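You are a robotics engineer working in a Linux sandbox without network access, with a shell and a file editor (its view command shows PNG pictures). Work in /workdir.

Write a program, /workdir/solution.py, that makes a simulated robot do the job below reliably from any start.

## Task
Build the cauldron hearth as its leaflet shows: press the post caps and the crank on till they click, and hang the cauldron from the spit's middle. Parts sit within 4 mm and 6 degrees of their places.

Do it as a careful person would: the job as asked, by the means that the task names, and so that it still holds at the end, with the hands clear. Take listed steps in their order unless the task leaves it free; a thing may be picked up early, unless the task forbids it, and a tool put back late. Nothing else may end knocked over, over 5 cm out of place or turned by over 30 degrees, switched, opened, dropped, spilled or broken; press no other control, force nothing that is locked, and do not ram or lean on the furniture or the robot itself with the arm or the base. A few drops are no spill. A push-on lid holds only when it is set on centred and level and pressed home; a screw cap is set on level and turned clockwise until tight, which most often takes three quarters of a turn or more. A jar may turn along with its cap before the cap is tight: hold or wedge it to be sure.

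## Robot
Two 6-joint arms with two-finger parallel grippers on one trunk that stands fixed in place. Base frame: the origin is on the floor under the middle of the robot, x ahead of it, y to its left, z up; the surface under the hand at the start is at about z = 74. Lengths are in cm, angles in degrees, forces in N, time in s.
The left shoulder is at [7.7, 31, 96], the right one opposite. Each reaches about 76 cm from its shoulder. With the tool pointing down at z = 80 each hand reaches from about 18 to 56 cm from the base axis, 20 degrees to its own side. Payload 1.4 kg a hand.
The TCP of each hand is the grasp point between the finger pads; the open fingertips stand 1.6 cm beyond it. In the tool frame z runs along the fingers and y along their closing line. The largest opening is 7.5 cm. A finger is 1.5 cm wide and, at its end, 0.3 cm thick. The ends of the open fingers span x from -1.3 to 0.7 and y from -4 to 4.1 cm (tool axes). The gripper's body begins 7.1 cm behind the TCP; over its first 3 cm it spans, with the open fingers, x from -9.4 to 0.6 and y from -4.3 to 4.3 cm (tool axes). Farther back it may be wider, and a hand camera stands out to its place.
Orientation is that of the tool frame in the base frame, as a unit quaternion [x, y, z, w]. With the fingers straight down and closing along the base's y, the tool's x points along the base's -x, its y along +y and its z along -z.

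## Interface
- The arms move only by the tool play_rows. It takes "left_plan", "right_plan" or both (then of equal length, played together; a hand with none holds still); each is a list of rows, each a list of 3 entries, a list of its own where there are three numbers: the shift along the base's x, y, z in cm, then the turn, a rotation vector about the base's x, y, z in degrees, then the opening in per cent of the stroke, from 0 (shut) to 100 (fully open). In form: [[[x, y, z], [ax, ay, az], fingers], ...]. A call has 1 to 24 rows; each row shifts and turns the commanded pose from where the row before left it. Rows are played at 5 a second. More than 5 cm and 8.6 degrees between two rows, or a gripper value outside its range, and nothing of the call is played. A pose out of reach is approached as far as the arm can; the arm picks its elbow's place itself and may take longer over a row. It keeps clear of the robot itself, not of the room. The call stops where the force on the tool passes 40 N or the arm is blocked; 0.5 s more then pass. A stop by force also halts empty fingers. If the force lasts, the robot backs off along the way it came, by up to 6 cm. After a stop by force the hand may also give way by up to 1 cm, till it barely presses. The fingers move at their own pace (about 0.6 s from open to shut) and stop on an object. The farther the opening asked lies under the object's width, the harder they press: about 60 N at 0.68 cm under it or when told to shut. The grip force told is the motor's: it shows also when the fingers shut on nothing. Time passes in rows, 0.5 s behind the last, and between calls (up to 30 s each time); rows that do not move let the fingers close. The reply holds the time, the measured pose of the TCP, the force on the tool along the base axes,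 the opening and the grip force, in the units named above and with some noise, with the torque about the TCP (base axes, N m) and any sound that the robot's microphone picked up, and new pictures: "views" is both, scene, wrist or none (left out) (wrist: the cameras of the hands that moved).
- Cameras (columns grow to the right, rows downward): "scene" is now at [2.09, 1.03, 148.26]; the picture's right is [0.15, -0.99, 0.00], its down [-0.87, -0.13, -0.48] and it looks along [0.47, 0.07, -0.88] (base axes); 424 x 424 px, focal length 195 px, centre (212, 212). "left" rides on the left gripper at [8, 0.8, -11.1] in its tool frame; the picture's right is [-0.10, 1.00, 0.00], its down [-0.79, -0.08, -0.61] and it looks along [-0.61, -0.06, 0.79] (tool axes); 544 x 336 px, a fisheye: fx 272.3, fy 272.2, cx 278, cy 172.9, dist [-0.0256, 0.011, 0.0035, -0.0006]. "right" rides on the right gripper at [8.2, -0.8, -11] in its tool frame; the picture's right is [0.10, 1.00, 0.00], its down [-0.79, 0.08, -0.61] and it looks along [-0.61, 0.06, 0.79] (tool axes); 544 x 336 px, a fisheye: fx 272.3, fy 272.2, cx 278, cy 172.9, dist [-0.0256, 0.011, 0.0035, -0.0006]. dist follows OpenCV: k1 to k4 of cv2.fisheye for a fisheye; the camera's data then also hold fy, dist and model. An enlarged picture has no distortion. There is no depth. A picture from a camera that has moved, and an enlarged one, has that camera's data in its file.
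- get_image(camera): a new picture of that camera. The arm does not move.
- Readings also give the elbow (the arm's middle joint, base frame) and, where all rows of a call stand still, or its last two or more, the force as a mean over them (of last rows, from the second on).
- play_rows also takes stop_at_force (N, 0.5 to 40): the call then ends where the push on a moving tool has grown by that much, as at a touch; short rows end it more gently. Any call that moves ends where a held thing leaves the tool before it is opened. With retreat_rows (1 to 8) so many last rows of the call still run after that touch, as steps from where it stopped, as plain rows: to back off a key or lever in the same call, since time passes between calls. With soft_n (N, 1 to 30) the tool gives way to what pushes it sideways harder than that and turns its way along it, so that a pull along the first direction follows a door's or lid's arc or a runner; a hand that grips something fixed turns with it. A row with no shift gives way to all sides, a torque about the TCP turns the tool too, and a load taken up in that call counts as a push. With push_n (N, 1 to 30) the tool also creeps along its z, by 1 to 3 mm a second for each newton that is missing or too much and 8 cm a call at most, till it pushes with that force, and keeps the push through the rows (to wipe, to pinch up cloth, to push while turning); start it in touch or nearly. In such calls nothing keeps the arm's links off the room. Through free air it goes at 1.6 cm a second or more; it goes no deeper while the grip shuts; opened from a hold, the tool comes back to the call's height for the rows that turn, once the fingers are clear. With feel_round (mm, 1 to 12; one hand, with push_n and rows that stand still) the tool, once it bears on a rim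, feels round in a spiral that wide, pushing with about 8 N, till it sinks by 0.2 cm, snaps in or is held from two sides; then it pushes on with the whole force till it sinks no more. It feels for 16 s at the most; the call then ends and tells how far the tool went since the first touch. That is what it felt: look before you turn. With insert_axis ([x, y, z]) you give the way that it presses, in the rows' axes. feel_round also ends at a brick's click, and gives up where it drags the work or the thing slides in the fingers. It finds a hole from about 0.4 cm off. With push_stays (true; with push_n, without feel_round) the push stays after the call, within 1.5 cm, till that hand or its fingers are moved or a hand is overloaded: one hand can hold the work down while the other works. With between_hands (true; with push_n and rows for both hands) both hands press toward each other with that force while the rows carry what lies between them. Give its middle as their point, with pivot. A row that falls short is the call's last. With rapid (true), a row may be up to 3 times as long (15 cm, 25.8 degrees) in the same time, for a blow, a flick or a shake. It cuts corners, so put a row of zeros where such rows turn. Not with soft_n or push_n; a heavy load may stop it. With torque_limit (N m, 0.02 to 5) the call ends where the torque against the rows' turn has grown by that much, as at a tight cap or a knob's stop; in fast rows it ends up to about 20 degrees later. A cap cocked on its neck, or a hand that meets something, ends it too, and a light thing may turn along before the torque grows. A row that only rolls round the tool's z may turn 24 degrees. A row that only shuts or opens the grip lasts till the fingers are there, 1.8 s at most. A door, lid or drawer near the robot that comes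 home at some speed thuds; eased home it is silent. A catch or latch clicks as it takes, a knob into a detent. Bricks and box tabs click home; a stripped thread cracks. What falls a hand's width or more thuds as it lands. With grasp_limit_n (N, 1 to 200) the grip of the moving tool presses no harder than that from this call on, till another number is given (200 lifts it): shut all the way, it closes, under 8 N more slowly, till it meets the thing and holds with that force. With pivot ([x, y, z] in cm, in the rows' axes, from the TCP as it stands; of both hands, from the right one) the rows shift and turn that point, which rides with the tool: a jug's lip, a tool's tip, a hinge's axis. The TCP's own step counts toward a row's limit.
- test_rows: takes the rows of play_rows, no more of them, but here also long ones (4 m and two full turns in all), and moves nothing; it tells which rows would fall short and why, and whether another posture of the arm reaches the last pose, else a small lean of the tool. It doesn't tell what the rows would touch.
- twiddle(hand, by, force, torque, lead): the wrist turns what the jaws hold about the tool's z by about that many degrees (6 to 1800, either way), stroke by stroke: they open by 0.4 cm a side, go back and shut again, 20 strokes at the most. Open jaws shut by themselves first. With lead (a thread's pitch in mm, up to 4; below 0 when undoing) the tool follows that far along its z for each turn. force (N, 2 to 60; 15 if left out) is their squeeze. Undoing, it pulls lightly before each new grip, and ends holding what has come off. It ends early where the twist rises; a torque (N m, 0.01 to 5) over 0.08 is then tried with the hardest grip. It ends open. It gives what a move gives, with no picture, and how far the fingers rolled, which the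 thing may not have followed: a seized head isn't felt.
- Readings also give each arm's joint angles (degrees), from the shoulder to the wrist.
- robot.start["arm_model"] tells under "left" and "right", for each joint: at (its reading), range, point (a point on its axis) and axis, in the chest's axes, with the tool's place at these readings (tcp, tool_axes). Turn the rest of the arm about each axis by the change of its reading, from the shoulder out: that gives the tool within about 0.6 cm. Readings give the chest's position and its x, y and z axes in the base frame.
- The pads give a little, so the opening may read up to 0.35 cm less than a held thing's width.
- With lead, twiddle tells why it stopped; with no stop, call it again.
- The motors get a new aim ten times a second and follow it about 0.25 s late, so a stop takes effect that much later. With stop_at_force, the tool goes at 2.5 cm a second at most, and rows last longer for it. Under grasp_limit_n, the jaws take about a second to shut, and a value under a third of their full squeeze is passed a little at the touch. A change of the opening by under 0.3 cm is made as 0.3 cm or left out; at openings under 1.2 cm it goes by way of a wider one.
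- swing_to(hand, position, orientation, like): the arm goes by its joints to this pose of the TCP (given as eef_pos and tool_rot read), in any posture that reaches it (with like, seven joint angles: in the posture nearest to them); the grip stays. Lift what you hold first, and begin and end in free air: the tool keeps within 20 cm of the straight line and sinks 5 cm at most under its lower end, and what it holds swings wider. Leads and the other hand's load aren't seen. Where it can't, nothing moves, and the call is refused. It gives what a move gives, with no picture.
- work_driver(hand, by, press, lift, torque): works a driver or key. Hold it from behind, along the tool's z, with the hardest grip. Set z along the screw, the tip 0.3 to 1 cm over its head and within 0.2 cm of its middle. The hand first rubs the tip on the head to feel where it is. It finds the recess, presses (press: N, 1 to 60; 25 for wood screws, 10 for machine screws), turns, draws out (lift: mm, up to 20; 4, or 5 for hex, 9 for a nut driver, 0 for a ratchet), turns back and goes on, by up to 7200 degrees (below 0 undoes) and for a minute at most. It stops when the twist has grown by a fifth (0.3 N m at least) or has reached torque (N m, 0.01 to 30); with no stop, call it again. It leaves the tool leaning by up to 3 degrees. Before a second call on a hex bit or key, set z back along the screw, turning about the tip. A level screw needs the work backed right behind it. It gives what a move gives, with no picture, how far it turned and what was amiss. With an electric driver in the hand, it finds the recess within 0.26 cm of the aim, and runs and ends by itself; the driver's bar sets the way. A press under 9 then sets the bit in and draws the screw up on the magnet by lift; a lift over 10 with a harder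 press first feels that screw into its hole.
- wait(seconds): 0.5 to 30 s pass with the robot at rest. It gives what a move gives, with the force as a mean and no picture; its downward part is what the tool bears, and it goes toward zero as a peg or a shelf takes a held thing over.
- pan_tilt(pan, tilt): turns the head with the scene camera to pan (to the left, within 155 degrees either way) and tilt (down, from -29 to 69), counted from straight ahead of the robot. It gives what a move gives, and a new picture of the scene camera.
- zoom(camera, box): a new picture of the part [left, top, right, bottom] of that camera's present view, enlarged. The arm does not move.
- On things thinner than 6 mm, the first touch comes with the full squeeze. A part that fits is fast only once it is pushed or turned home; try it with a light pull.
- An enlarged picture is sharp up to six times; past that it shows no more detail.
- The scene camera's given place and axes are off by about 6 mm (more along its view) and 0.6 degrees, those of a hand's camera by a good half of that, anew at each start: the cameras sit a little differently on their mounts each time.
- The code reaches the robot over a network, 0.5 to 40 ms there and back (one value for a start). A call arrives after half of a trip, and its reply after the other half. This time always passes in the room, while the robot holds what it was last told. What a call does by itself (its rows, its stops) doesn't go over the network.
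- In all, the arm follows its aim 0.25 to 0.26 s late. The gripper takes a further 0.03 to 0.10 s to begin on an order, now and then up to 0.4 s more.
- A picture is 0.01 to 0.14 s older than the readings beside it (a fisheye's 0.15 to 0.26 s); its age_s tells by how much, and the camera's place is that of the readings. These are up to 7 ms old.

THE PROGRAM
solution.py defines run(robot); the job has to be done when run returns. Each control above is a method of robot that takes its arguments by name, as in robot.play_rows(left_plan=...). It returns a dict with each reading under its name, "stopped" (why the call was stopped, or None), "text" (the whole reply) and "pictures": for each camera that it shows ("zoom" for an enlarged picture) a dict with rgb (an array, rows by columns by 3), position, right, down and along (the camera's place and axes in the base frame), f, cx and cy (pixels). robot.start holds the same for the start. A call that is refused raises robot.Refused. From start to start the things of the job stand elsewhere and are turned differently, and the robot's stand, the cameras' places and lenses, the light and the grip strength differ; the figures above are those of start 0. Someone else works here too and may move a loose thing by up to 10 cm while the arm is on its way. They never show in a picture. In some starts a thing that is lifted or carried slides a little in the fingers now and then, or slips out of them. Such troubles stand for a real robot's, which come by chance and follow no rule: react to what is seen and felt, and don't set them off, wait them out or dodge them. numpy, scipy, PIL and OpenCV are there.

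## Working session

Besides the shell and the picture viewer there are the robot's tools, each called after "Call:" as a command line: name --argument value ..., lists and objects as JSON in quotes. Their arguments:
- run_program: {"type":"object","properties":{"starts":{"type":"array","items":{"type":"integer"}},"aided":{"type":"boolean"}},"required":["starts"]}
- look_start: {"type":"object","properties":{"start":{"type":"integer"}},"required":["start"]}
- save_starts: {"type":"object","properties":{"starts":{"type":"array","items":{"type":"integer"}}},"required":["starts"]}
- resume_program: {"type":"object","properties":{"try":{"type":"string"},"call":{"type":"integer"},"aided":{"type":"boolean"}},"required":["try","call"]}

Start 0 reads:
time: 0.0
left_eef_pos: [26.73, 45.49, 97.02]
left_tool_rot: [0.0, 1.0, 0.006, -0.005]
left_ft_force: [-0.5, 0.1, 0.5]
left_torque: [-0.01, 0.04, 0.04]
left_width: 7.51
left_grasp_force: 0.2
left_joint angles: [-31.1, 5.2, 0.0, 101.5, 73.4, 90.9, -31.1]
left_elbow: [9.79, 32.3, 122.3]
right_eef_pos: [34.26, -19.81, 97.1]
right_tool_rot: [0.001, 1.0, 0.004, 0.003]
right_ft_force: [0.0, 1.0, 0.0]
right_torque: [-0.03, 0.01, -0.01]
right_width: 7.51
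right_grasp_force: 0.1
right_joint angles: [17.2, 15.0, 0.0, 89.6, 75.0, 89.6, 17.2]
right_elbow: [14.41, -27.4, 121.49]
chest position: [0.01, -0.01, 96.0]
chest axes: [[1.0, 0.0, 0.0], [0.0, 1.0, 0.0], [0.0, 0.0, 1.0]]
head pan, tilt: [8.7, 61.6]
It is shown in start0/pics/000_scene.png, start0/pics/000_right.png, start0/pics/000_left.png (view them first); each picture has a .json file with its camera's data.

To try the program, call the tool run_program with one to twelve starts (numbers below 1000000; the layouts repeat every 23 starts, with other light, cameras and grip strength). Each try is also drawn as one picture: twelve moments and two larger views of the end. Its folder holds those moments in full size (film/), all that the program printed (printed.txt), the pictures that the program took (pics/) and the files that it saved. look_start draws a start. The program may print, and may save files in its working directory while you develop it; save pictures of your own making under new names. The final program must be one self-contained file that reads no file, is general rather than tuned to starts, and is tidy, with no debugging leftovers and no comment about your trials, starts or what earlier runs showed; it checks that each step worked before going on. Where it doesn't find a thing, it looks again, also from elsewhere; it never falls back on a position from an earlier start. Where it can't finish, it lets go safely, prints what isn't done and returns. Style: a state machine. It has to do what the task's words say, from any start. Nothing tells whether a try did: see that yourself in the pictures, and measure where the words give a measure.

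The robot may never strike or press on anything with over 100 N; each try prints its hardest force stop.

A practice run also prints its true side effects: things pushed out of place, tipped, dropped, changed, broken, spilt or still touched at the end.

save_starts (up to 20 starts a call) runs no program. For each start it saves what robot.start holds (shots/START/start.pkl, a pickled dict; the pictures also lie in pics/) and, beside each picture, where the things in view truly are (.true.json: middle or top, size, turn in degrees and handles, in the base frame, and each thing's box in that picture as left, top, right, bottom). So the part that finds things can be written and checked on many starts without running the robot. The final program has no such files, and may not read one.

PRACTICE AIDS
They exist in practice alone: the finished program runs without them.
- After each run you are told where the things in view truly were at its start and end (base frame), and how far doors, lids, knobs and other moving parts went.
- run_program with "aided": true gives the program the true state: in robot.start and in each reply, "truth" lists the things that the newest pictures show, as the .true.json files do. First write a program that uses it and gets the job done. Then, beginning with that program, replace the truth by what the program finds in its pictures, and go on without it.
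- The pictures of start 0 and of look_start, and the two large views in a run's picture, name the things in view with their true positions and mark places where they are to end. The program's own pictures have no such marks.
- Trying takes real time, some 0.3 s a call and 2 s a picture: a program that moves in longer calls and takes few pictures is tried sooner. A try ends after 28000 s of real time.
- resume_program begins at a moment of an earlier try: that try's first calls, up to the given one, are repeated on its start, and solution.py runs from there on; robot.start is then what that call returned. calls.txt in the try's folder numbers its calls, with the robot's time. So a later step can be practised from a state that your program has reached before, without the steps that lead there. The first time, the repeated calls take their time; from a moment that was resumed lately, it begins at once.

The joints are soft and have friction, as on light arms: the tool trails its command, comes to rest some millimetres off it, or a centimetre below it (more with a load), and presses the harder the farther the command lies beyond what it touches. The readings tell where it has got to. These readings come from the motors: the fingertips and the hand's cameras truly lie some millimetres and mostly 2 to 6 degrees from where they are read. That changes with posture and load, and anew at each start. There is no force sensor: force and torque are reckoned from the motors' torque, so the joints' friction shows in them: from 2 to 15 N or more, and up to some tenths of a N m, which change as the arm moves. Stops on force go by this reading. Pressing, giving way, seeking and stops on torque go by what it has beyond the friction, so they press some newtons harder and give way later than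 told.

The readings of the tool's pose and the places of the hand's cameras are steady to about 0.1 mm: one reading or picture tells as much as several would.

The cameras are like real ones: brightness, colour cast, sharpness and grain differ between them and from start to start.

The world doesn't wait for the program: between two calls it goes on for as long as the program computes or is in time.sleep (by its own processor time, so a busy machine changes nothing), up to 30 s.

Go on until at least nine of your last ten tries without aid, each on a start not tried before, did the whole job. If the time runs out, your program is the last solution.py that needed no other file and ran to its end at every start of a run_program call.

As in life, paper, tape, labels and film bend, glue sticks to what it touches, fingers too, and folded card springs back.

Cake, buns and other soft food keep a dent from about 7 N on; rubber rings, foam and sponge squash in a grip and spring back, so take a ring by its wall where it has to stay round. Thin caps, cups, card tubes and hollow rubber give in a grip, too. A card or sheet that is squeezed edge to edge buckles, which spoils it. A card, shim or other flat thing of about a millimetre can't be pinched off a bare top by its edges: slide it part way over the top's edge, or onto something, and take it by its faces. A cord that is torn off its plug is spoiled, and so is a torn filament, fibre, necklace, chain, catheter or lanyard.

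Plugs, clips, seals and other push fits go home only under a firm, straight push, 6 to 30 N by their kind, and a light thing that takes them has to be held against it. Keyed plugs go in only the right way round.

```bash
cd /workdir; ls -laR . | head -60; cat start0/pics/*.json; python3 -V; nproc; free -g
```

```text
.:
total 16
drwxr-xr-x  4 agent agent 4096 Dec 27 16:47 .
drwxr-xr-x 22 root  root  4096 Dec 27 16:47 ..
drwxr-xr-x  2 agent agent 4096 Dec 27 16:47 pics
drwxr-xr-x  3 agent agent 4096 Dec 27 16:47 start0

./pics:
total 8
drwxr-xr-x 2 agent agent 4096 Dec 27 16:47 .
drwxr-xr-x 4 agent agent 4096 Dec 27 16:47 ..

./start0:
total 12
drwxr-xr-x 3 agent agent 4096 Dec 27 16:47 .
drwxr-xr-x 4 agent agent 4096 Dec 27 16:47 ..
drwxr-xr-x 2 agent agent 4096 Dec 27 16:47 pics

./start0/pics:
total 820
drwxr-xr-x 2 agent agent   4096 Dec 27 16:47 .
drwxr-xr-x 3 agent agent   4096 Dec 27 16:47 ..
-rw-r--r-- 1 agent agent    273 Jan  1  1970 000_left.json
-rw-r--r-- 1 agent agent 260699 Jan  1  1970 000_left.png
-rw-r--r-- 1 agent agent    271 Jan  1  1970 000_right.json
-rw-r--r-- 1 agent agent 308214 Jan  1  1970 000_right.png
-rw-r--r-- 1 agent agent    194 Jan  1  1970 000_scene.json
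-rw-r--r-- 1 agent agent 243192 Jan  1  1970 000_scene.png
{"position": [18.85, 46.25, 108.24], "right": [0.0959, 0.9953, 0.0118], "down": [0.7931, -0.0836, 0.6033], "along": [0.6014, -0.0485, -0.7975], "f": 272.3, "cx": 278.0, "cy": 172.9, "fy": 272.2, "dist": [-0.0256, 0.011, 0.0035, -0.0006], "model": "fisheye", "age_s": 0.219}{"position": [26.01, -20.67, 108.09], "right": [-0.0975, 0.9952, 0.0072], "down": [0.7837, 0.0723, 0.617], "along": [0.6135, 0.0659, -0.787], "f": 272.3, "cx": 278.0, "cy": 172.9, "fy": 272.2, "dist": [-0.0256, 0.011, 0.0035, -0.0006], "model": "fisheye", "age_s": 0.205}{"position": [2.09, 1.03, 148.26], "right": [0.1518, -0.9884, 0.0], "down": [-0.8691, -0.1334, -0.4763], "along": [0.4708, 0.0723, -0.8793], "f": 195.2, "cx": 212.0, "cy": 212.0, "age_s": 0.046}Python 3.13.15
2
               total        used        free      shared  buff/cache   available
Mem:               3           0           3           0           0           3
Swap:              0           0           0
```

View /workdir/start0/pics/000_scene.png

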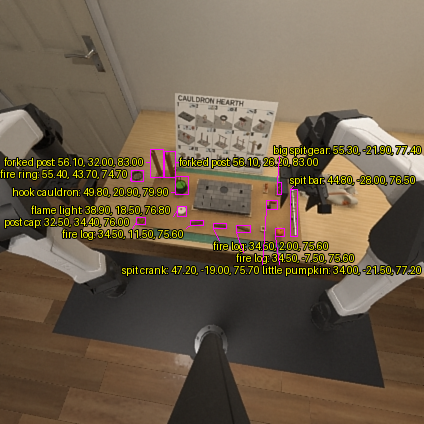

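View /workdir/start0/pics/000_right.png

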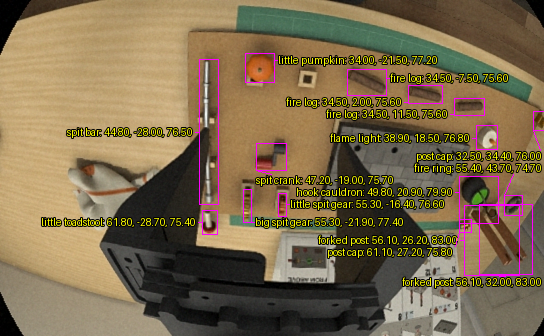

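View /workdir/start0/pics/000_left.png

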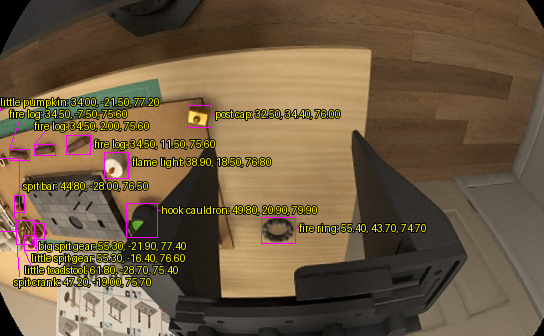

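Call:
save_starts --starts '[0,1,2,3,4,5,6,7,8,9,10,11]'

```text
shots/0: start.pkl, pics/000_scene.true.json, pics/000_right.true.json, pics/000_left.true.json
shots/1: start.pkl, pics/000_scene.true.json, pics/000_right.true.json, pics/000_left.true.json
shots/2: start.pkl, pics/000_scene.true.json, pics/000_right.true.json, pics/000_left.true.json
shots/3: start.pkl, pics/000_scene.true.json, pics/000_right.true.json, pics/000_left.true.json
shots/4: start.pkl, pics/000_scene.true.json, pics/000_right.true.json, pics/000_left.true.json
shots/5: start.pkl, pics/000_scene.true.json, pics/000_right.true.json, pics/000_left.true.json
shots/6: start.pkl, pics/000_scene.true.json, pics/000_right.true.json, pics/000_left.true.json
shots/7: start.pkl, pics/000_scene.true.json, pics/000_right.true.json, pics/000_left.true.json
shots/8: start.pkl, pics/000_scene.true.json, pics/000_right.true.json, pics/000_left.true.json
shots/9: start.pkl, pics/000_scene.true.json, pics/000_right.true.json, pics/000_left.true.json
shots/10: start.pkl, pics/000_scene.true.json, pics/000_right.true.json, pics/000_left.true.json
shots/11: start.pkl, pics/000_scene.true.json, pics/000_right.true.json, pics/000_left.true.json
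```

```bash
cd /workdir; cat > solution.py <<'EOF'
import numpy as np, pickle
from PIL import Image
def run(robot):
    print({k:(v if k not in('pictures',) else list(v)) for k,v in robot.start.items()})
    r=robot.pan_tilt(pan=0,tilt=45)
    print(r['text'])
    r=robot.zoom(camera='scene',box=[130,130,290,290])
    print(r['text'])
    print({k:v for k,v in r['pictures']['zoom'].items() if k!='rgb'}, r['pictures']['zoom']['rgb'].shape)
    for b in ([150,140,220,210],[200,140,270,210],[150,180,220,250],[200,180,270,250]):
        r=robot.zoom(camera='scene',box=b)
EOF
```

```text
(no output)
```

Call:
run_program --starts '[0]' --aided true

```text
start 0: the program ran to its end; ended at 1 s after 6 calls; force stops 0; side effects: none; picture: runs/002_start0/film.png
truly, at the start (base frame, cm): flame light middle [38.9, 18.5, 76.8], turned 100.0 degrees; fire ring middle [55.4, 43.7, 74.7], turned 94.0 degrees; forked post middle [56.1, 32.0, 83.0], turned -90.0 degrees; forked post middle [56.1, 26.2, 83.0], turned 0.0 degrees; spit bar middle [44.8, -28.0, 76.5], turned -90.0 degrees; big spit gear middle [55.3, -21.9, 77.4], turned 180.0 degrees; little spit gear middle [55.3, -16.4, 76.6], turned 180.0 degrees; hook cauldron middle [49.8, 20.9, 79.9], turned -131.0 degrees; fire log middle [34.5, 11.5, 75.6], turned 177.0 degrees; fire log middle [34.5, 2.0, 75.6], turned 177.0 degrees; fire log middle [34.5, -7.5, 75.6], turned 177.0 degrees; little pumpkin middle [34.0, -21.5, 77.2], turned -6.0 degrees; little toadstool middle [61.8, -28.7, 75.4], turned -86.0 degrees; post cap middle [32.5, 34.4, 76.0], turned -19.0 degrees; post cap middle [61.1, 27.2, 75.8], turned 142.0 degrees; spit crank middle [47.2, -19.0, 75.7], turned 0.0 degrees
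truly, at the end (base frame, cm): flame light middle [38.9, 18.5, 76.8], turned 100.0 degrees; fire ring middle [55.4, 43.7, 74.7], turned 94.0 degrees; forked post middle [56.1, 32.0, 83.0], turned -90.0 degrees; forked post middle [56.1, 26.2, 83.0], turned 0.0 degrees; spit bar middle [44.8, -28.0, 76.5], turned -90.0 degrees; big spit gear middle [55.3, -21.9, 77.4], turned 180.0 degrees; little spit gear middle [55.3, -16.4, 76.6], turned 180.0 degrees; hook cauldron middle [49.8, 20.9, 79.9], turned -131.0 degrees; fire log middle [34.5, 11.5, 75.6], turned 177.0 degrees; fire log middle [34.5, 2.0, 75.6], turned 177.0 degrees; fire log middle [34.5, -7.5, 75.6], turned 177.0 degrees; little pumpkin middle [34.0, -21.5, 77.2], turned -6.0 degrees; little toadstool middle [61.8, -28.7, 75.4], turned -86.0 degrees; post cap middle [32.5, 34.4, 76.0], turned -19.0 degrees; post cap middle [61.1, 27.2, 75.8], turned 142.0 degrees; spit crank middle [47.2, -19.0, 75.7], turned 0.0 degrees
tilt': 90, 'foot_top_z': [74.9, 76.5]}], 'pictures': ['scene', 'right', 'left'], 'arm_model': {'left': {'at': [-31.14, 5.19, 0.0, 101.53, 73.39, 90.93, -31.1], 'range': [[-148.0, 173.0], [-88.0, 118.0], [0.0, 0.0], [2.0, 175.0], [-88.0, 88.0], [2.0, 178.0], [-118.0, 118.0]], 'point': [[6.0, 30.0, -4.09], [7.71, 31.03, 0.0], [7.71, 31.03, 0.0], [9.76, 32.27, 26.29], [31.32, 45.29, 24.99], [34.68, 47.33, 17.58], [31.27, 45.33, 14.06]], 'axis': [[0.0, 0.0, -1.0], [-0.5171, 0.8559, 0.0], [0.0, 0.0, 0.0], [-0.5171, 0.8559, 0.0], [-0.5171, 0.8559, 0.0], [0.8559, 0.5171, -0.002], [0.0101, -0.0128, 0.9999]], 'slides': [False, False, False, False, False, False, False], 'tcp': [26.73, 45.5, 1.01], 'tool_axes': [[-1.0, -0.0008, 0.0101], [-0.0007, 0.9999, 0.0129], [-0.0101, 0.0128, -0.9999]]}, 'right':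 {'at': [17.17, 14.96, 0.0, 89.61, 75.0, 89.65, 17.23], 'range': [[-148.0, 173.0], [-88.0, 118.0], [0.0, 0.0], [2.0, 175.0], [-88.0, 88.0], [2.0, 178.0], [-118.0, 118.0]], 'point': [[6.0, -30.0, -4.09], [7.91, -29.41, 0.0], [7.91, -29.41, 0.0], [14.42, -27.4, 25.5], [38.52, -19.95, 25.15], [42.35, -18.77, 17.78], [38.59, -19.91, 14.22]], 'axis': [[0.0, 0.0, 1.0], [-0.2952, 0.9554, 0.0], [0.0, 0.0, 0.0], [-0.2952, 0.9554, 0.0], [-0.2952, 0.9554, 0.0], [-0.9554, -0.2952, -0.0074], [0.0053, 0.008, -1.0]], 'slides': [False, False, False, False, False, False, False], 'tcp': [34.26, -19.8, 1.09], 'tool_axes': [[-1.0, 0.0011, -0.0053], [0.0011, 1.0, 0.008], [0.0053, 0.008, -1.0]]}}}
time: 1.2
left_eef_pos: [26.73, 45.49, 97.02]
left_tool_rot: [0.0, 1.0, 0.007, -0.005]
left_ft_force: [-0.5, 0.6, -0.2]
left_torque: [0.02, 0.0, -0.02]
left_width: 7.51
left_grasp_force: 0.0
left_joint angles: [-31.1, 5.2, 0.0, 101.5, 73.4, 91.0, -31.1]
left_elbow: [9.79, 32.3, 122.3]
right_eef_pos: [34.27, -19.82, 97.1]
right_tool_rot: [0.001, 1.0, 0.004, 0.003]
right_ft_force: [-0.5, 1.3, -0.1]
right_torque: [-0.03, 0.04, -0.02]
right_width: 7.51
right_grasp_force: 0.1
right_joint angles: [17.1, 15.0, 0.0, 89.6, 75.0, 89.6, 17.2]
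right_elbow: [14.41, -27.4, 121.49]
chest position: [0.01, -0.01, 96.0]
chest axes: [[1.0, 0.0, 0.0], [0.0, 1.0, 0.0], [0.0, 0.0, 1.0]]
head pan, tilt: [0.0, 45.0]
2.65 times; it has an f, cx and cy of its own
{'position': array([  3.95,  -0.  , 150.49]), 'right': array([-2.e-04, -1.e+00,  0.e+00]), 'down': array([-7.071e-01,  1.000e-04, -7.071e-01]), 'along': array([ 7.071e-01, -1.000e-04, -7.071e-01]), 'f': 517.4, 'cx': 217.3, 'cy': 217.3, 'age_s': 0.036} (424, 424, 3)
```

```bash
cd /workdir; ls -R runs/002_start0; cat runs/002_start0/printed.txt | head -c 7000; echo; cat shots/0/pics/000_scene.true.json
```

```text
runs/002_start0:
calls.txt
film
film.png
pics
printed.txt
solution.py

runs/002_start0/film:
00_0s.png
01_0s.png
02_0s.png
03_1s.png
04_1s.png
05_1s.png
06_1s.png
07_1s.png
08_1s.png
09_1s.png
10_1s.png
11_1s.png

runs/002_start0/pics:
000_left.json
000_left.png
000_right.json
000_right.png
000_scene.json
000_scene.png
001_scene.json
001_scene.png
002_zoom.json
002_zoom.png
003_zoom.json
003_zoom.png
004_zoom.json
004_zoom.png
005_zoom.json
005_zoom.png
006_zoom.json
006_zoom.png
{'stopped': None, 'text': 'time: 0.0\nleft_eef_pos: [26.73, 45.49, 97.02]\nleft_tool_rot: [0.0, 1.0, 0.006, -0.005]\nleft_ft_force: [-0.5, 0.1, 0.5]\nleft_torque: [-0.01, 0.04, 0.04]\nleft_width: 7.51\nleft_grasp_force: 0.2\nleft_joint angles: [-31.1, 5.2, 0.0, 101.5, 73.4, 90.9, -31.1]\nleft_elbow: [9.79, 32.3, 122.3]\nright_eef_pos: [34.26, -19.81, 97.1]\nright_tool_rot: [0.001, 1.0, 0.004, 0.003]\nright_ft_force: [0.0, 1.0, 0.0]\nright_torque: [-0.03, 0.01, -0.01]\nright_width: 7.51\nright_grasp_force: 0.1\nright_joint angles: [17.2, 15.0, 0.0, 89.6, 75.0, 89.6, 17.2]\nright_elbow: [14.41, -27.4, 121.49]\nchest position: [0.01, -0.01, 96.0]\nchest axes: [[1.0, 0.0, 0.0], [0.0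, 1.0, 0.0], [0.0, 0.0, 1.0]]\nhead pan, tilt: [8.7, 61.6]', 'time': 0.0, 'left_eef_pos': [26.73, 45.49, 97.02], 'left_tool_rot': [0.0, 1.0, 0.006, -0.005], 'left_ft_force': [-0.5, 0.1, 0.5], 'left_torque': [-0.01, 0.04, 0.04], 'left_width': 7.51, 'left_grasp_force': 0.2, 'left_joint angles': [-31.1, 5.2, 0.0, 101.5, 73.4, 90.9, -31.1], 'left_elbow': [9.79, 32.3, 122.3], 'right_eef_pos': [34.26, -19.81, 97.1], 'right_tool_rot': [0.001, 1.0, 0.004, 0.003], 'right_ft_force': [0.0, 1.0, 0.0], 'right_torque': [-0.03, 0.01, -0.01], 'right_width': 7.51, 'right_grasp_force': 0.1, 'right_joint angles': [17.2, 15.0, 0.0, 89.6, 75.0, 89.6, 17.2], 'right_elbow': [14.41, -27.4, 121.49], 'chest position': [0.01, -0.01, 96.0], 'chest axes': [[1.0, 0.0, 0.0], [0.0, 1.0, 0.0], [0.0, 0.0, 1.0]], 'head pan, tilt': [8.7, 61.6], 'truth': [{'name': 'flame light', 'centre': [38.9, 18.5, 76.8], 'size': [3.5, 3.5, 3.8], 'yaw': 100.0, 'tilt': 0, 'foot_top_z': [74.9, 78.7]}, {'name': 'fire ring', 'centre': [55.4, 43.7, 74.7], 'size': [5.9, 5.9, 1.4], 'yaw': 94.0, 'tilt': 0, 'foot_top_z': [74.0, 75.3]}, {'name': 'forked post', 'centre': [56.1, 32.0, 83.0], 'size': [1.2, 2.0, 16.2], 'yaw': -90.0, 'tilt': 0, 'foot_top_z': [74.9, 91.1]}, {'name': 'forked post', 'centre': [56.1, 26.2, 83.0], 'size': [1.2, 2.0, 16.2], 'yaw': 0.0, 'tilt': 0, 'foot_top_z': [74.9, 91.1]}, {'name': 'spit bar', 'centre': [44.8, -28.0, 76.5], 'size': [1.6, 1.6, 22.2], 'yaw': -90.0, 'tilt': 90, 'foot_top_z': [75.7, 77.3]}, {'name': 'big spit gear', 'centre': [55.3, -21.9, 77.4], 'size': [5.0, 5.0, 0.8], 'yaw': 180.0, 'tilt': 90, 'foot_top_z': [74.9, 79.9]}, {'name': 'little spit gear', 'centre': [55.3, -16.4, 76.6], 'size': [3.5, 3.5, 0.8], 'yaw': 180.0, 'tilt': 90, 'foot_top_z': [74.9, 78.4]}, {'name': 'hook cauldron', 'centre':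 [49.8, 20.9, 79.9], 'size': [5.7, 5.6, 10.1], 'yaw': -131.0, 'tilt': 0, 'foot_top_z': [74.9, 85.0]}, {'name': 'fire log', 'centre': [34.5, 11.5, 75.6], 'size': [1.4, 1.4, 5.4], 'yaw': 177.0, 'tilt': 90, 'foot_top_z': [74.9, 76.3]}, {'name': 'fire log', 'centre': [34.5, 2.0, 75.6], 'size': [1.4, 1.4, 5.4], 'yaw': 177.0, 'tilt': 90, 'foot_top_z': [74.9, 76.3]}, {'name': 'fire log', 'centre': [34.5, -7.5, 75.6], 'size': [1.4, 1.4, 5.4], 'yaw': 177.0, 'tilt': 90, 'foot_top_z': [74.9, 76.3]}, {'name': 'little pumpkin', 'centre': [34.0, -21.5, 77.2], 'size': [3.4, 3.4, 4.7], 'yaw': -6.0, 'tilt': 0, 'foot_top_z': [74.9, 79.6]}, {'name': 'little toadstool', 'centre': [61.8, -28.7, 75.4], 'size': [2.7, 2.7, 5.0], 'yaw': -86.0, 'tilt': 91, 'foot_top_z': [73.5, 77.2]}, {'name': 'post cap', 'centre': [32.5, 34.4, 76.0], 'size': [2.0, 2.8, 2.3], 'yaw': -19.0, 'tilt': 0, 'foot_top_z': [74.9, 77.1]}, {'name': 'post cap', 'centre': [61.1, 27.2, 75.8], 'size': [2.0, 2.8, 2.3], 'yaw': 142.0, 'tilt': 28, 'foot_top_z': [74.0, 77.5]}, {'name': 'spit crank', 'centre': [47.2, -19.0, 75.7], 'size': [4.4, 1.6, 4.0], 'yaw': 0.0, 'tilt': 90, 'foot_top_z': [74.9, 76.5]}], 'pictures': ['scene', 'right', 'left'], 'arm_model': {'left': {'at': [-31.14, 5.19, 0.0, 101.53, 73.39, 90.93, -31.1], 'range': [[-148.0, 173.0], [-88.0, 118.0], [0.0, 0.0], [2.0, 175.0], [-88.0, 88.0], [2.0, 178.0], [-118.0, 118.0]], 'point': [[6.0, 30.0, -4.09], [7.71, 31.03, 0.0], [7.71, 31.03, 0.0], [9.76, 32.27, 26.29], [31.32, 45.29, 24.99], [34.68, 47.33, 17.58], [31.27, 45.33, 14.06]], 'axis': [[0.0, 0.0, -1.0], [-0.5171, 0.8559, 0.0], [0.0, 0.0, 0.0], [-0.5171, 0.8559, 0.0], [-0.5171, 0.8559, 0.0], [0.8559, 0.5171, -0.002], [0.0101, -0.0128, 0.9999]], 'slides': [False, False, False, False, False, False, False], 'tcp': [26.73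, 45.5, 1.01], 'tool_axes': [[-1.0, -0.0008, 0.0101], [-0.0007, 0.9999, 0.0129], [-0.0101, 0.0128, -0.9999]]}, 'right': {'at': [17.17, 14.96, 0.0, 89.61, 75.0, 89.65, 17.23], 'range': [[-148.0, 173.0], [-88.0, 118.0], [0.0, 0.0], [2.0, 175.0], [-88.0, 88.0], [2.0, 178.0], [-118.0, 118.0]], 'point': [[6.0, -30.0, -4.09], [7.91, -29.41, 0.0], [7.91, -29.41, 0.0], [14.42, -27.4, 25.5], [38.52, -19.95, 25.15], [42.35, -18.77, 17.78], [38.59, -19.91, 14.22]], 'axis': [[0.0, 0.0, 1.0], [-0.2952, 0.9554, 0.0], [0.0, 0.0, 0.0], [-0.2952, 0.9554, 0.0], [-0.2952, 0.9554, 0.0], [-0.9554, -0.2952, -0.0074], [0.0053, 0.008, -1.0]], 'slides': [False, False, False, False, False, False, False], 'tcp': [34.26, -19.8, 1.09], 'tool_axes': [[-1.0, 0.0011, -0.0053], [0.0011, 1.0, 0.008], [0.0053, 0.008, -1.0]]}}}
time: 1.2
left_eef_pos: [26.73, 45.49, 97.02]
left_tool_rot: [0.0, 1.0, 0.007, -0.005]
left_ft_force: [-0.5, 0.6, -0.2]
left_torque: [0.02, 0.0, -0.02]
left_width: 7.51
left_grasp_force: 0.0
left_joint angles: [-31.1, 5.2, 0.0, 101.5, 73.4, 91.0, -31.1]
left_elbow: [9.79, 32.3, 122.3]
right_eef_pos: [34.27, -19.82, 97.1]
right_tool_rot: [0.001, 1.0, 0.004, 0.003]
right_ft_force: [-0.5, 1.3, -0.1]
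right_torque: [-0.03, 0.04, -0.02]
right_width: 7.51
right_grasp_force: 0.1
right_joint angles: [17.1, 15.0, 0.0, 89.6, 75.0, 89.6, 17.2]
right_elbow: [14.41, -27.4, 121.49]
chest position: [0.01, -0.01, 96.0]
chest axes: [[1.0, 0.0, 0.0], [0.0, 1.0, 0.0], [0.0, 0.0, 1.0]]
head pan, tilt: [0.0, 45.0]
2.65 times; it has an f, cx and cy of its own
{'position': array([  3.95,  -0.  , 150.49]), 'right': array([-2.e-04, -1.e+00,  0.e+00]), 'down': array([-7.071e-01,  1.000e-04, -7.071e-01]), 'along': array([ 7.071e-01, -1.000e-04, -7.071e-01]), 'f': 517.4, 'cx': 217.3, 'cy': 217.3, 'age_s': 0.036} (424, 424, 3)

{"time_s": 0.0, "things": [{"name": "flame light", "centre": [38.9, 18.5, 76.8], "size": [3.5, 3.5, 3.8], "yaw": 100.0, "tilt": 0, "foot_top_z": [74.9, 78.7], "box": [177, 206, 186, 216]}, {"name": "fire ring", "centre": [55.4, 43.7, 74.7], "size": [5.9, 5.9, 1.4], "yaw": 94.0, "tilt": 0, "foot_top_z": [74.0, 75.3], "box": [131, 170, 143, 181]}, {"name": "forked post", "centre": [56.1, 32.0, 83.0], "size": [1.2, 2.0, 16.2], "yaw": -90.0, "tilt": 0, "foot_top_z": [74.9, 91.1], "box": [150, 149, 163, 177]}, {"name": "forked post", "centre": [56.1, 26.2, 83.0], "size": [1.2, 2.0, 16.2], "yaw": 0.0, "tilt": 0, "foot_top_z": [74.9, 91.1], "box": [164, 151, 175, 177]}, {"name": "spit bar", "centre": [44.8, -28.0, 76.5], "size": [1.6, 1.6, 22.2], "yaw": -90.0, "tilt": 90, "foot_top_z": [75.7, 77.3], "box": [290, 189, 297, 236]}, {"name": "big spit gear", "centre": [55.3, -21.9, 77.4], "size": [5.0, 5.0, 0.8], "yaw": 180.0, "tilt": 90, "foot_top_z": [74.9, 79.9], "box": [277, 182, 281, 194]}, {"name": "little spit gear", "centre": [55.3, -16.4, 76.6], "size": [3.5, 3.5, 0.8], "yaw": 180.0, "tilt": 90, "foot_top_z": [74.9, 78.4]}, {"name": "hook cauldron", "centre": [49.8, 20.9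, 79.9], "size": [5.7, 5.6, 10.1], "yaw": -131.0, "tilt": 0, "foot_top_z": [74.9, 85.0], "box": [175, 176, 188, 194]}, {"name": "fire log", "centre": [34.5, 11.5, 75.6], "size": [1.4, 1.4, 5.4], "yaw": 177.0, "tilt": 90, "foot_top_z": [74.9, 76.3], "box": [190, 220, 203, 225]}, {"name": "fire log", "centre": [34.5, 2.0, 75.6], "size": [1.4, 1.4, 5.4], "yaw": 177.0, "tilt": 90, "foot_top_z": [74.9, 76.3], "box": [213, 223, 226, 228]}, {"name": "fire log", "centre": [34.5, -7.5, 75.6], "size": [1.4, 1.4, 5.4], "yaw": 177.0, "tilt": 90, "foot_top_z": [74.9, 76.3], "box": [236, 225, 250, 232]}, {"name": "little pumpkin", "centre": [34.0, -21.5, 77.2], "size": [3.4, 3.4, 4.7], "yaw": -6.0, "tilt": 0, "foot_top_z": [74.9, 79.6], "box": [275, 228, 284, 236]}, {"name": "little toadstool", "centre": [61.8, -28.7, 75.4], "size": [2.7, 2.7, 5.0], "yaw": -86.0, "tilt": 91, "foot_top_z": [73.5, 77.2]}, {"name": "post cap", "centre": [32.5, 34.4, 76.0], "size": [2.0, 2.8, 2.3], "yaw": -19.0, "tilt": 0, "foot_top_z": [74.9, 77.1], "box": [136, 217, 145, 224]}, {"name": "post cap", "centre": [61.1, 27.2, 75.8], "size": [2.0, 2.8, 2.3], "yaw": 142.0, "tilt": 28, "foot_top_z": [74.0, 77.5]}, {"name": "spit crank", "centre": [47.2, -19.0, 75.7], "size": [4.4, 1.6, 4.0], "yaw": 0.0, "tilt": 90, "foot_top_z": [74.9, 76.5], "box": [266, 200, 277, 209]}]}
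```

View /workdir/runs/002_start0/film.png

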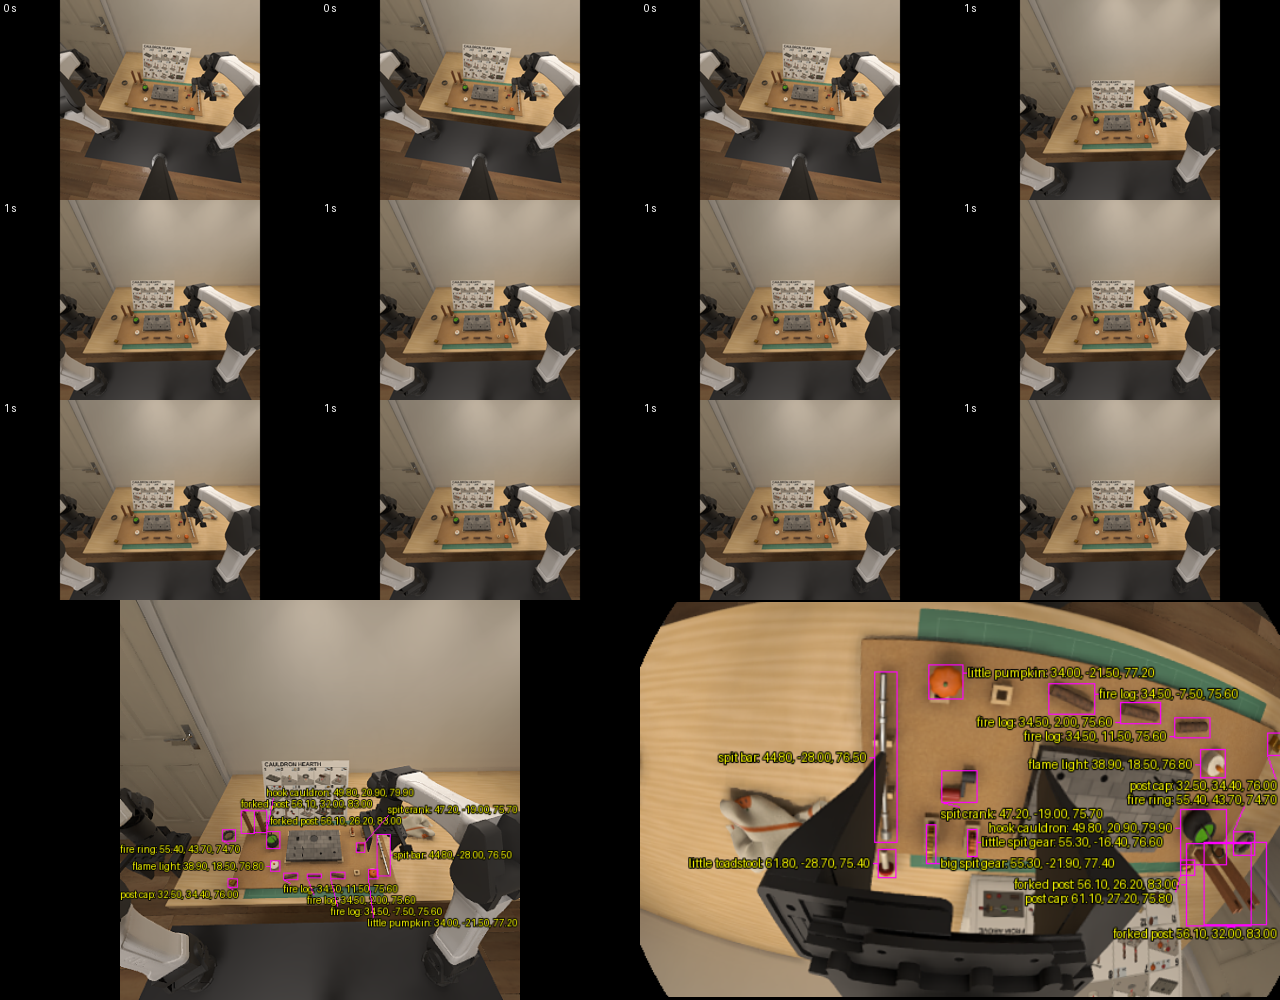

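```bash
cd /workdir; mkdir -p v; cat > mont.py <<'EOF'
import sys
from PIL import Image
def mont(files,out,cols=2,scale=1.0):
    ims=[Image.open(f).convert('RGB') for f in files]
    ims=[i.resize((int(i.width*scale),int(i.height*scale)),Image.LANCZOS) for i in ims]
    w=max(i.width for i in ims);h=max(i.height for i in ims)
    rows=(len(ims)+cols-1)//cols
    M=Image.new('RGB',(w*cols,h*rows))
    for k,i in enumerate(ims): M.paste(i,((k%cols)*w,(k//cols)*h))
    M.save(out)
if __name__=='__main__':
    mont(sys.argv[4:],sys.argv[1],int(sys.argv[2]),float(sys.argv[3]))
EOF
python3 mont.py v/a.png 3 1.0 runs/002_start0/pics/00[2-6]_zoom.png
```

```text
(no output)
```

View /workdir/v/a.png

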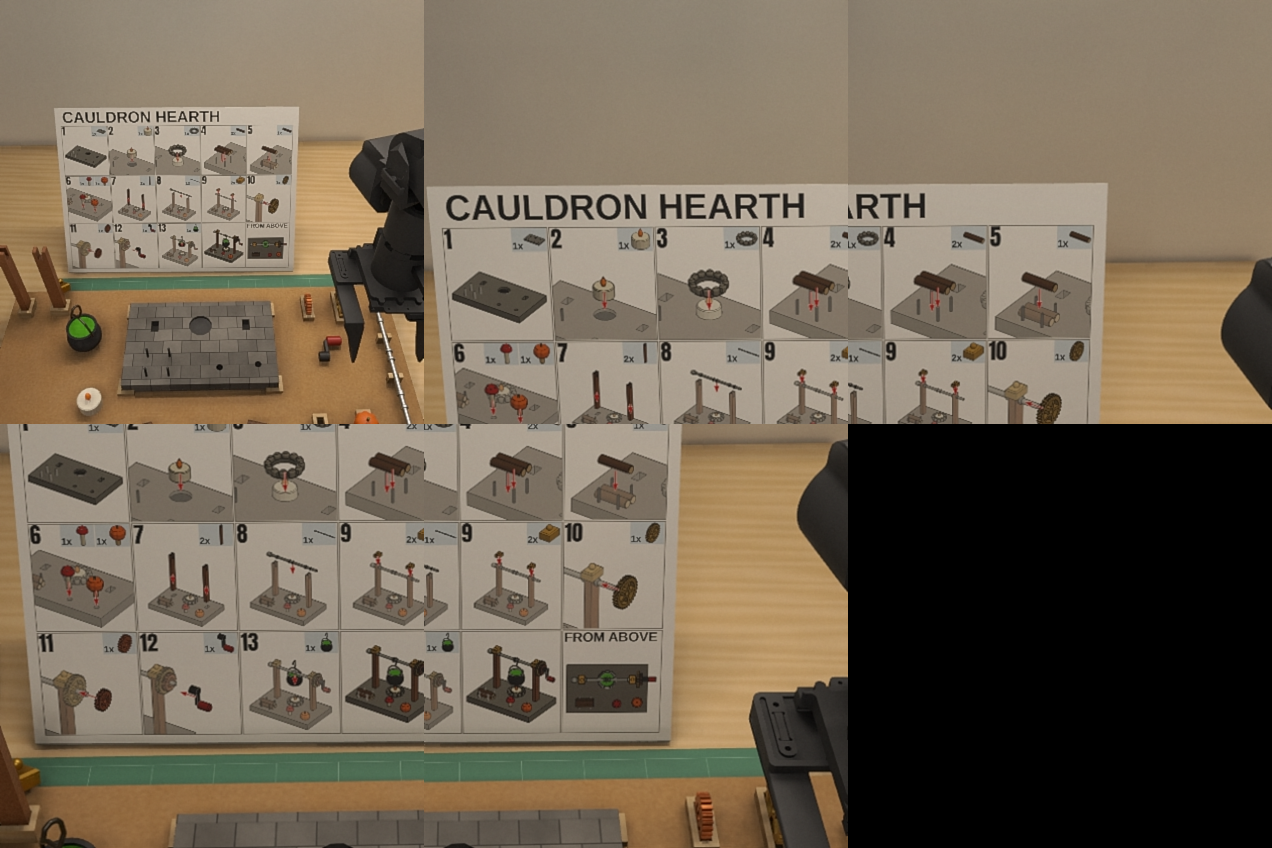

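```bash
cd /workdir; cat > ls_starts.py <<'EOF'
import pickle, json,sys,glob
import numpy as np
for s in range(int(sys.argv[1]),int(sys.argv[2])):
    d=pickle.load(open(f'shots/{s}/start.pkl','rb'))
    T={}
    for c in('scene','left','right'):
        for t in json.load(open(f'shots/{s}/pics/000_{c}.true.json'))['things']:
            T[(t['name'],tuple(t['centre']))]=t
    print('start',s,d['left_eef_pos'],d['right_eef_pos'],d['head pan, tilt'],d['chest position'], d['pictures']['scene']['f'],d['pictures']['left']['f'])
    for k in sorted(T):
        t=T[k];print('   ',t['name'],t['centre'],t['size'],t['yaw'],t['tilt'],t['foot_top_z'])
EOF
python3 ls_starts.py 1 6; python3 mont.py v/a.png 4 0.9 shots/{0,1,2,3,4,5,6,7,8,9,10,11}/pics/000_scene.png
```

```text
start 1 [31.57, 10.91, 97.16] [33.77, -20.5, 97.09] [5.5, 57.9] [-0.01, 0.01, 96.0] 220.2 272.3
    big spit gear [55.3, -26.9, 77.4] [5.0, 5.0, 0.8] 180.0 90 [74.9, 79.9]
    fire log [34.5, -12.5, 75.6] [1.4, 1.4, 5.4] 179.0 90 [74.9, 76.3]
    fire log [34.5, -3.0, 75.6] [1.4, 1.4, 5.4] 179.0 90 [74.9, 76.3]
    fire log [34.5, 6.5, 75.6] [1.4, 1.4, 5.4] 179.0 90 [74.9, 76.3]
    fire ring [41.3, 40.8, 74.7] [5.9, 5.9, 1.4] -39.0 0 [74.0, 75.3]
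    flame light [61.5, 23.1, 76.4] [3.5, 3.5, 3.8] 106.0 25 [73.8, 79.1]
    forked post [56.1, 21.2, 83.0] [1.2, 2.0, 16.2] 0.0 0 [74.9, 91.1]
    forked post [56.1, 27.0, 83.0] [1.2, 2.0, 16.2] -90.0 0 [74.9, 91.1]
    hook cauldron [42.5, 23.7, 79.9] [5.7, 5.6, 10.1] 179.0 0 [74.9, 85.0]
    little pumpkin [31.6, 14.0, 77.2] [3.4, 3.4, 4.7] 121.0 0 [74.9, 79.6]
    little spit gear [55.3, -21.4, 76.6] [3.5, 3.5, 0.8] 180.0 90 [74.9, 78.4]
    little toadstool [40.7, -19.2, 77.4] [2.7, 2.7, 5.0] -74.0 0 [74.9, 79.9]
    post cap [29.2, 20.1, 75.6] [2.0, 2.8, 2.3] -93.0 25 [74.0, 77.3]
    post cap [38.0, 30.9, 75.7] [2.0, 2.8, 2.3] 130.0 25 [74.0, 77.4]
    spit bar [44.8, -33.0, 76.5] [1.6, 1.6, 22.2] -90.0 90 [75.7, 77.3]
    spit crank [47.2, -24.0, 75.7] [4.4, 1.6, 4.0] 0.0 90 [74.9, 76.5]
start 2 [25.02, 10.71, 102.27] [31.14, -12.27, 97.08] [5.1, 59.3] [-0.01, -0.03, 96.01] 200.6 272.3
    big spit gear [55.3, -16.9, 77.4] [5.0, 5.0, 0.8] 180.0 90 [74.9, 79.9]
    fire log [34.5, -2.5, 75.6] [1.4, 1.4, 5.4] 176.0 90 [74.9, 76.3]
    fire log [34.5, 7.0, 75.6] [1.4, 1.4, 5.4] 176.0 90 [74.9, 76.3]
    fire log [34.5, 16.5, 75.6] [1.4, 1.4, 5.4] 176.0 90 [74.9, 76.3]
    fire ring [63.9, 41.0, 74.7] [5.9, 5.9, 1.4] 43.0 0 [74.0, 75.3]
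    flame light [33.4, 23.5, 76.8] [3.5, 3.5, 3.8] 179.0 0 [74.9, 78.7]
    forked post [56.1, 31.2, 83.0] [1.2, 2.0, 16.2] 0.0 0 [74.9, 91.1]
    forked post [56.1, 37.0, 83.0] [1.2, 2.0, 16.2] -90.0 0 [74.9, 91.1]
    hook cauldron [40.3, 26.7, 79.9] [5.7, 5.6, 10.1] 78.0 0 [74.9, 85.0]
    little pumpkin [32.8, -10.6, 77.2] [3.4, 3.4, 4.7] -132.0 0 [74.9, 79.6]
    little spit gear [55.3, -11.4, 76.6] [3.5, 3.5, 0.8] 180.0 90 [74.9, 78.4]
    little toadstool [40.8, -17.8, 77.4] [2.7, 2.7, 5.0] 93.0 0 [74.9, 79.9]
    post cap [27.2, 29.6, 74.8] [2.0, 2.8, 2.3] 171.0 124 [73.4, 76.3]
    post cap [42.0, 35.8, 76.0] [2.0, 2.8, 2.3] 6.0 0 [74.9, 77.1]
    spit bar [44.8, -23.0, 76.5] [1.6, 1.6, 22.2] -90.0 90 [75.7, 77.3]
    spit crank [47.2, -14.0, 75.7] [4.4, 1.6, 4.0] 0.0 90 [74.9, 76.5]
start 3 [32.22, 22.85, 101.77] [31.82, -10.38, 97.11] [20.0, 59.5] [0.0, -0.0, 96.0] 198.0 272.3
    big spit gear [50.3, -11.9, 77.4] [5.0, 5.0, 0.8] 180.0 90 [74.9, 79.9]
    fire log [29.5, 2.5, 75.6] [1.4, 1.4, 5.4] 178.0 90 [74.9, 76.3]
    fire log [29.5, 12.0, 75.6] [1.4, 1.4, 5.4] 178.0 90 [74.9, 76.3]
    fire log [29.5, 21.5, 75.6] [1.4, 1.4, 5.4] 178.0 90 [74.9, 76.3]
    fire ring [29.8, 44.9, 75.6] [5.9, 5.9, 1.4] 95.0 0 [74.9, 76.2]
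    flame light [54.4, 20.9, 76.8] [3.5, 3.5, 3.8] -25.0 0 [74.9, 78.7]
    forked post [51.1, 36.2, 83.0] [1.2, 2.0, 16.2] 0.0 0 [74.9, 91.1]
    forked post [51.1, 42.0, 83.0] [1.2, 2.0, 16.2] -90.0 0 [74.9, 91.1]
    hook cauldron [29.7, 29.2, 79.9] [5.7, 5.6, 10.1] -87.0 0 [74.9, 85.0]
    little pumpkin [30.4, -9.9, 77.2] [3.4, 3.4, 4.7] -91.0 0 [74.9, 79.6]
    little spit gear [50.3, -6.4, 76.6] [3.5, 3.5, 0.8] 180.0 90 [74.9, 78.4]
    little toadstool [39.1, -14.2, 77.4] [2.7, 2.7, 5.0] 7.0 0 [74.9, 79.9]
    post cap [54.6, 49.5, 75.1] [2.0, 2.8, 2.3] 95.0 0 [74.0, 76.2]
    post cap [54.7, 37.6, 76.0] [2.0, 2.8, 2.3] 114.0 0 [74.9, 77.1]
    spit bar [39.8, -18.0, 76.5] [1.6, 1.6, 22.2] -90.0 90 [75.7, 77.3]
    spit crank [42.2, -9.0, 75.7] [4.4, 1.6, 4.0] 0.0 90 [74.9, 76.5]
start 4 [27.57, 18.42, 103.36] [26.63, -6.84, 97.11] [15.3, 60.6] [0.01, -0.0, 96.01] 216.2 272.3
    big spit gear [50.3, -16.9, 77.4] [5.0, 5.0, 0.8] 180.0 90 [74.9, 79.9]
    fire log [29.5, -2.5, 75.6] [1.4, 1.4, 5.4] 176.0 90 [74.9, 76.3]
    fire log [29.5, 7.0, 75.6] [1.4, 1.4, 5.4] 177.0 90 [74.9, 76.3]
    fire log [29.5, 16.5, 75.6] [1.4, 1.4, 5.4] 177.0 90 [74.9, 76.3]
    fire ring [52.8, 45.9, 74.7] [5.9, 5.9, 1.4] 58.0 0 [74.0, 75.3]
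    flame light [29.6, 27.9, 76.8] [3.5, 3.5, 3.8] 130.0 0 [74.9, 78.7]
    forked post [51.1, 31.2, 83.0] [1.2, 2.0, 16.2] 0.0 0 [74.9, 91.1]
    forked post [51.1, 37.0, 83.0] [1.2, 2.0, 16.2] -90.0 0 [74.9, 91.1]
    hook cauldron [44.4, 27.7, 79.9] [5.7, 5.6, 10.1] 103.0 0 [74.9, 85.0]
    little pumpkin [26.3, -17.0, 77.2] [3.4, 3.4, 4.7] 176.0 0 [74.9, 79.6]
    little spit gear [50.3, -11.4, 76.6] [3.5, 3.5, 0.8] 180.0 90 [74.9, 78.4]
    little toadstool [33.9, -16.7, 77.4] [2.7, 2.7, 5.0] -113.0 0 [74.9, 79.9]
    post cap [35.6, 23.4, 76.0] [2.0, 2.8, 2.3] 20.0 0 [74.9, 77.1]
    post cap [37.5, 50.7, 75.1] [2.0, 2.8, 2.3] 175.0 0 [74.0, 76.2]
    spit bar [39.8, -23.0, 76.5] [1.6, 1.6, 22.2] -90.0 90 [75.7, 77.3]
    spit crank [42.2, -14.0, 75.7] [4.4, 1.6, 4.0] 0.0 90 [74.9, 76.5]
start 5 [32.17, 9.29, 97.1] [29.79, -15.37, 101.46] [3.2, 61.8] [0.0, -0.01, 96.0] 177.1 272.3
    big spit gear [50.3, -26.9, 77.4] [5.0, 5.0, 0.8] 180.0 90 [74.9, 79.9]
    fire log [29.5, -12.5, 75.6] [1.4, 1.4, 5.4] 176.0 90 [74.9, 76.3]
    fire log [29.5, -3.0, 75.6] [1.4, 1.4, 5.4] 177.0 90 [74.9, 76.3]
    fire log [29.5, 6.5, 75.6] [1.4, 1.4, 5.4] 177.0 90 [74.9, 76.3]
    fire ring [42.5, 35.3, 74.7] [5.9, 5.9, 1.4] 5.0 0 [74.0, 75.3]
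    flame light [26.1, 23.4, 76.8] [3.5, 3.5, 3.8] 44.0 0 [74.9, 78.7]
    forked post [51.1, 21.2, 83.0] [1.2, 2.0, 16.2] 0.0 0 [74.9, 91.1]
    forked post [51.1, 27.0, 83.0] [1.2, 2.0, 16.2] -90.0 0 [74.9, 91.1]
    hook cauldron [47.5, 14.0, 79.9] [5.7, 5.6, 10.1] -166.0 0 [74.9, 85.0]
    little pumpkin [25.4, -23.6, 77.2] [3.4, 3.4, 4.7] -148.0 0 [74.9, 79.6]
    little spit gear [50.3, -21.4, 76.6] [3.5, 3.5, 0.8] 180.0 90 [74.9, 78.4]
    little toadstool [32.7, -19.7, 77.4] [2.7, 2.7, 5.0] -157.0 0 [74.9, 79.9]
    post cap [35.7, 13.4, 76.0] [2.0, 2.8, 2.3] 115.0 0 [74.9, 77.1]
    post cap [49.4, 36.6, 75.1] [2.0, 2.8, 2.3] -77.0 0 [74.0, 76.2]
    spit bar [39.8, -33.0, 76.5] [1.6, 1.6, 22.2] -90.0 90 [75.7, 77.3]
    spit crank [42.2, -24.0, 75.7] [4.4, 1.6, 4.0] 0.0 90 [74.9, 76.5]
```

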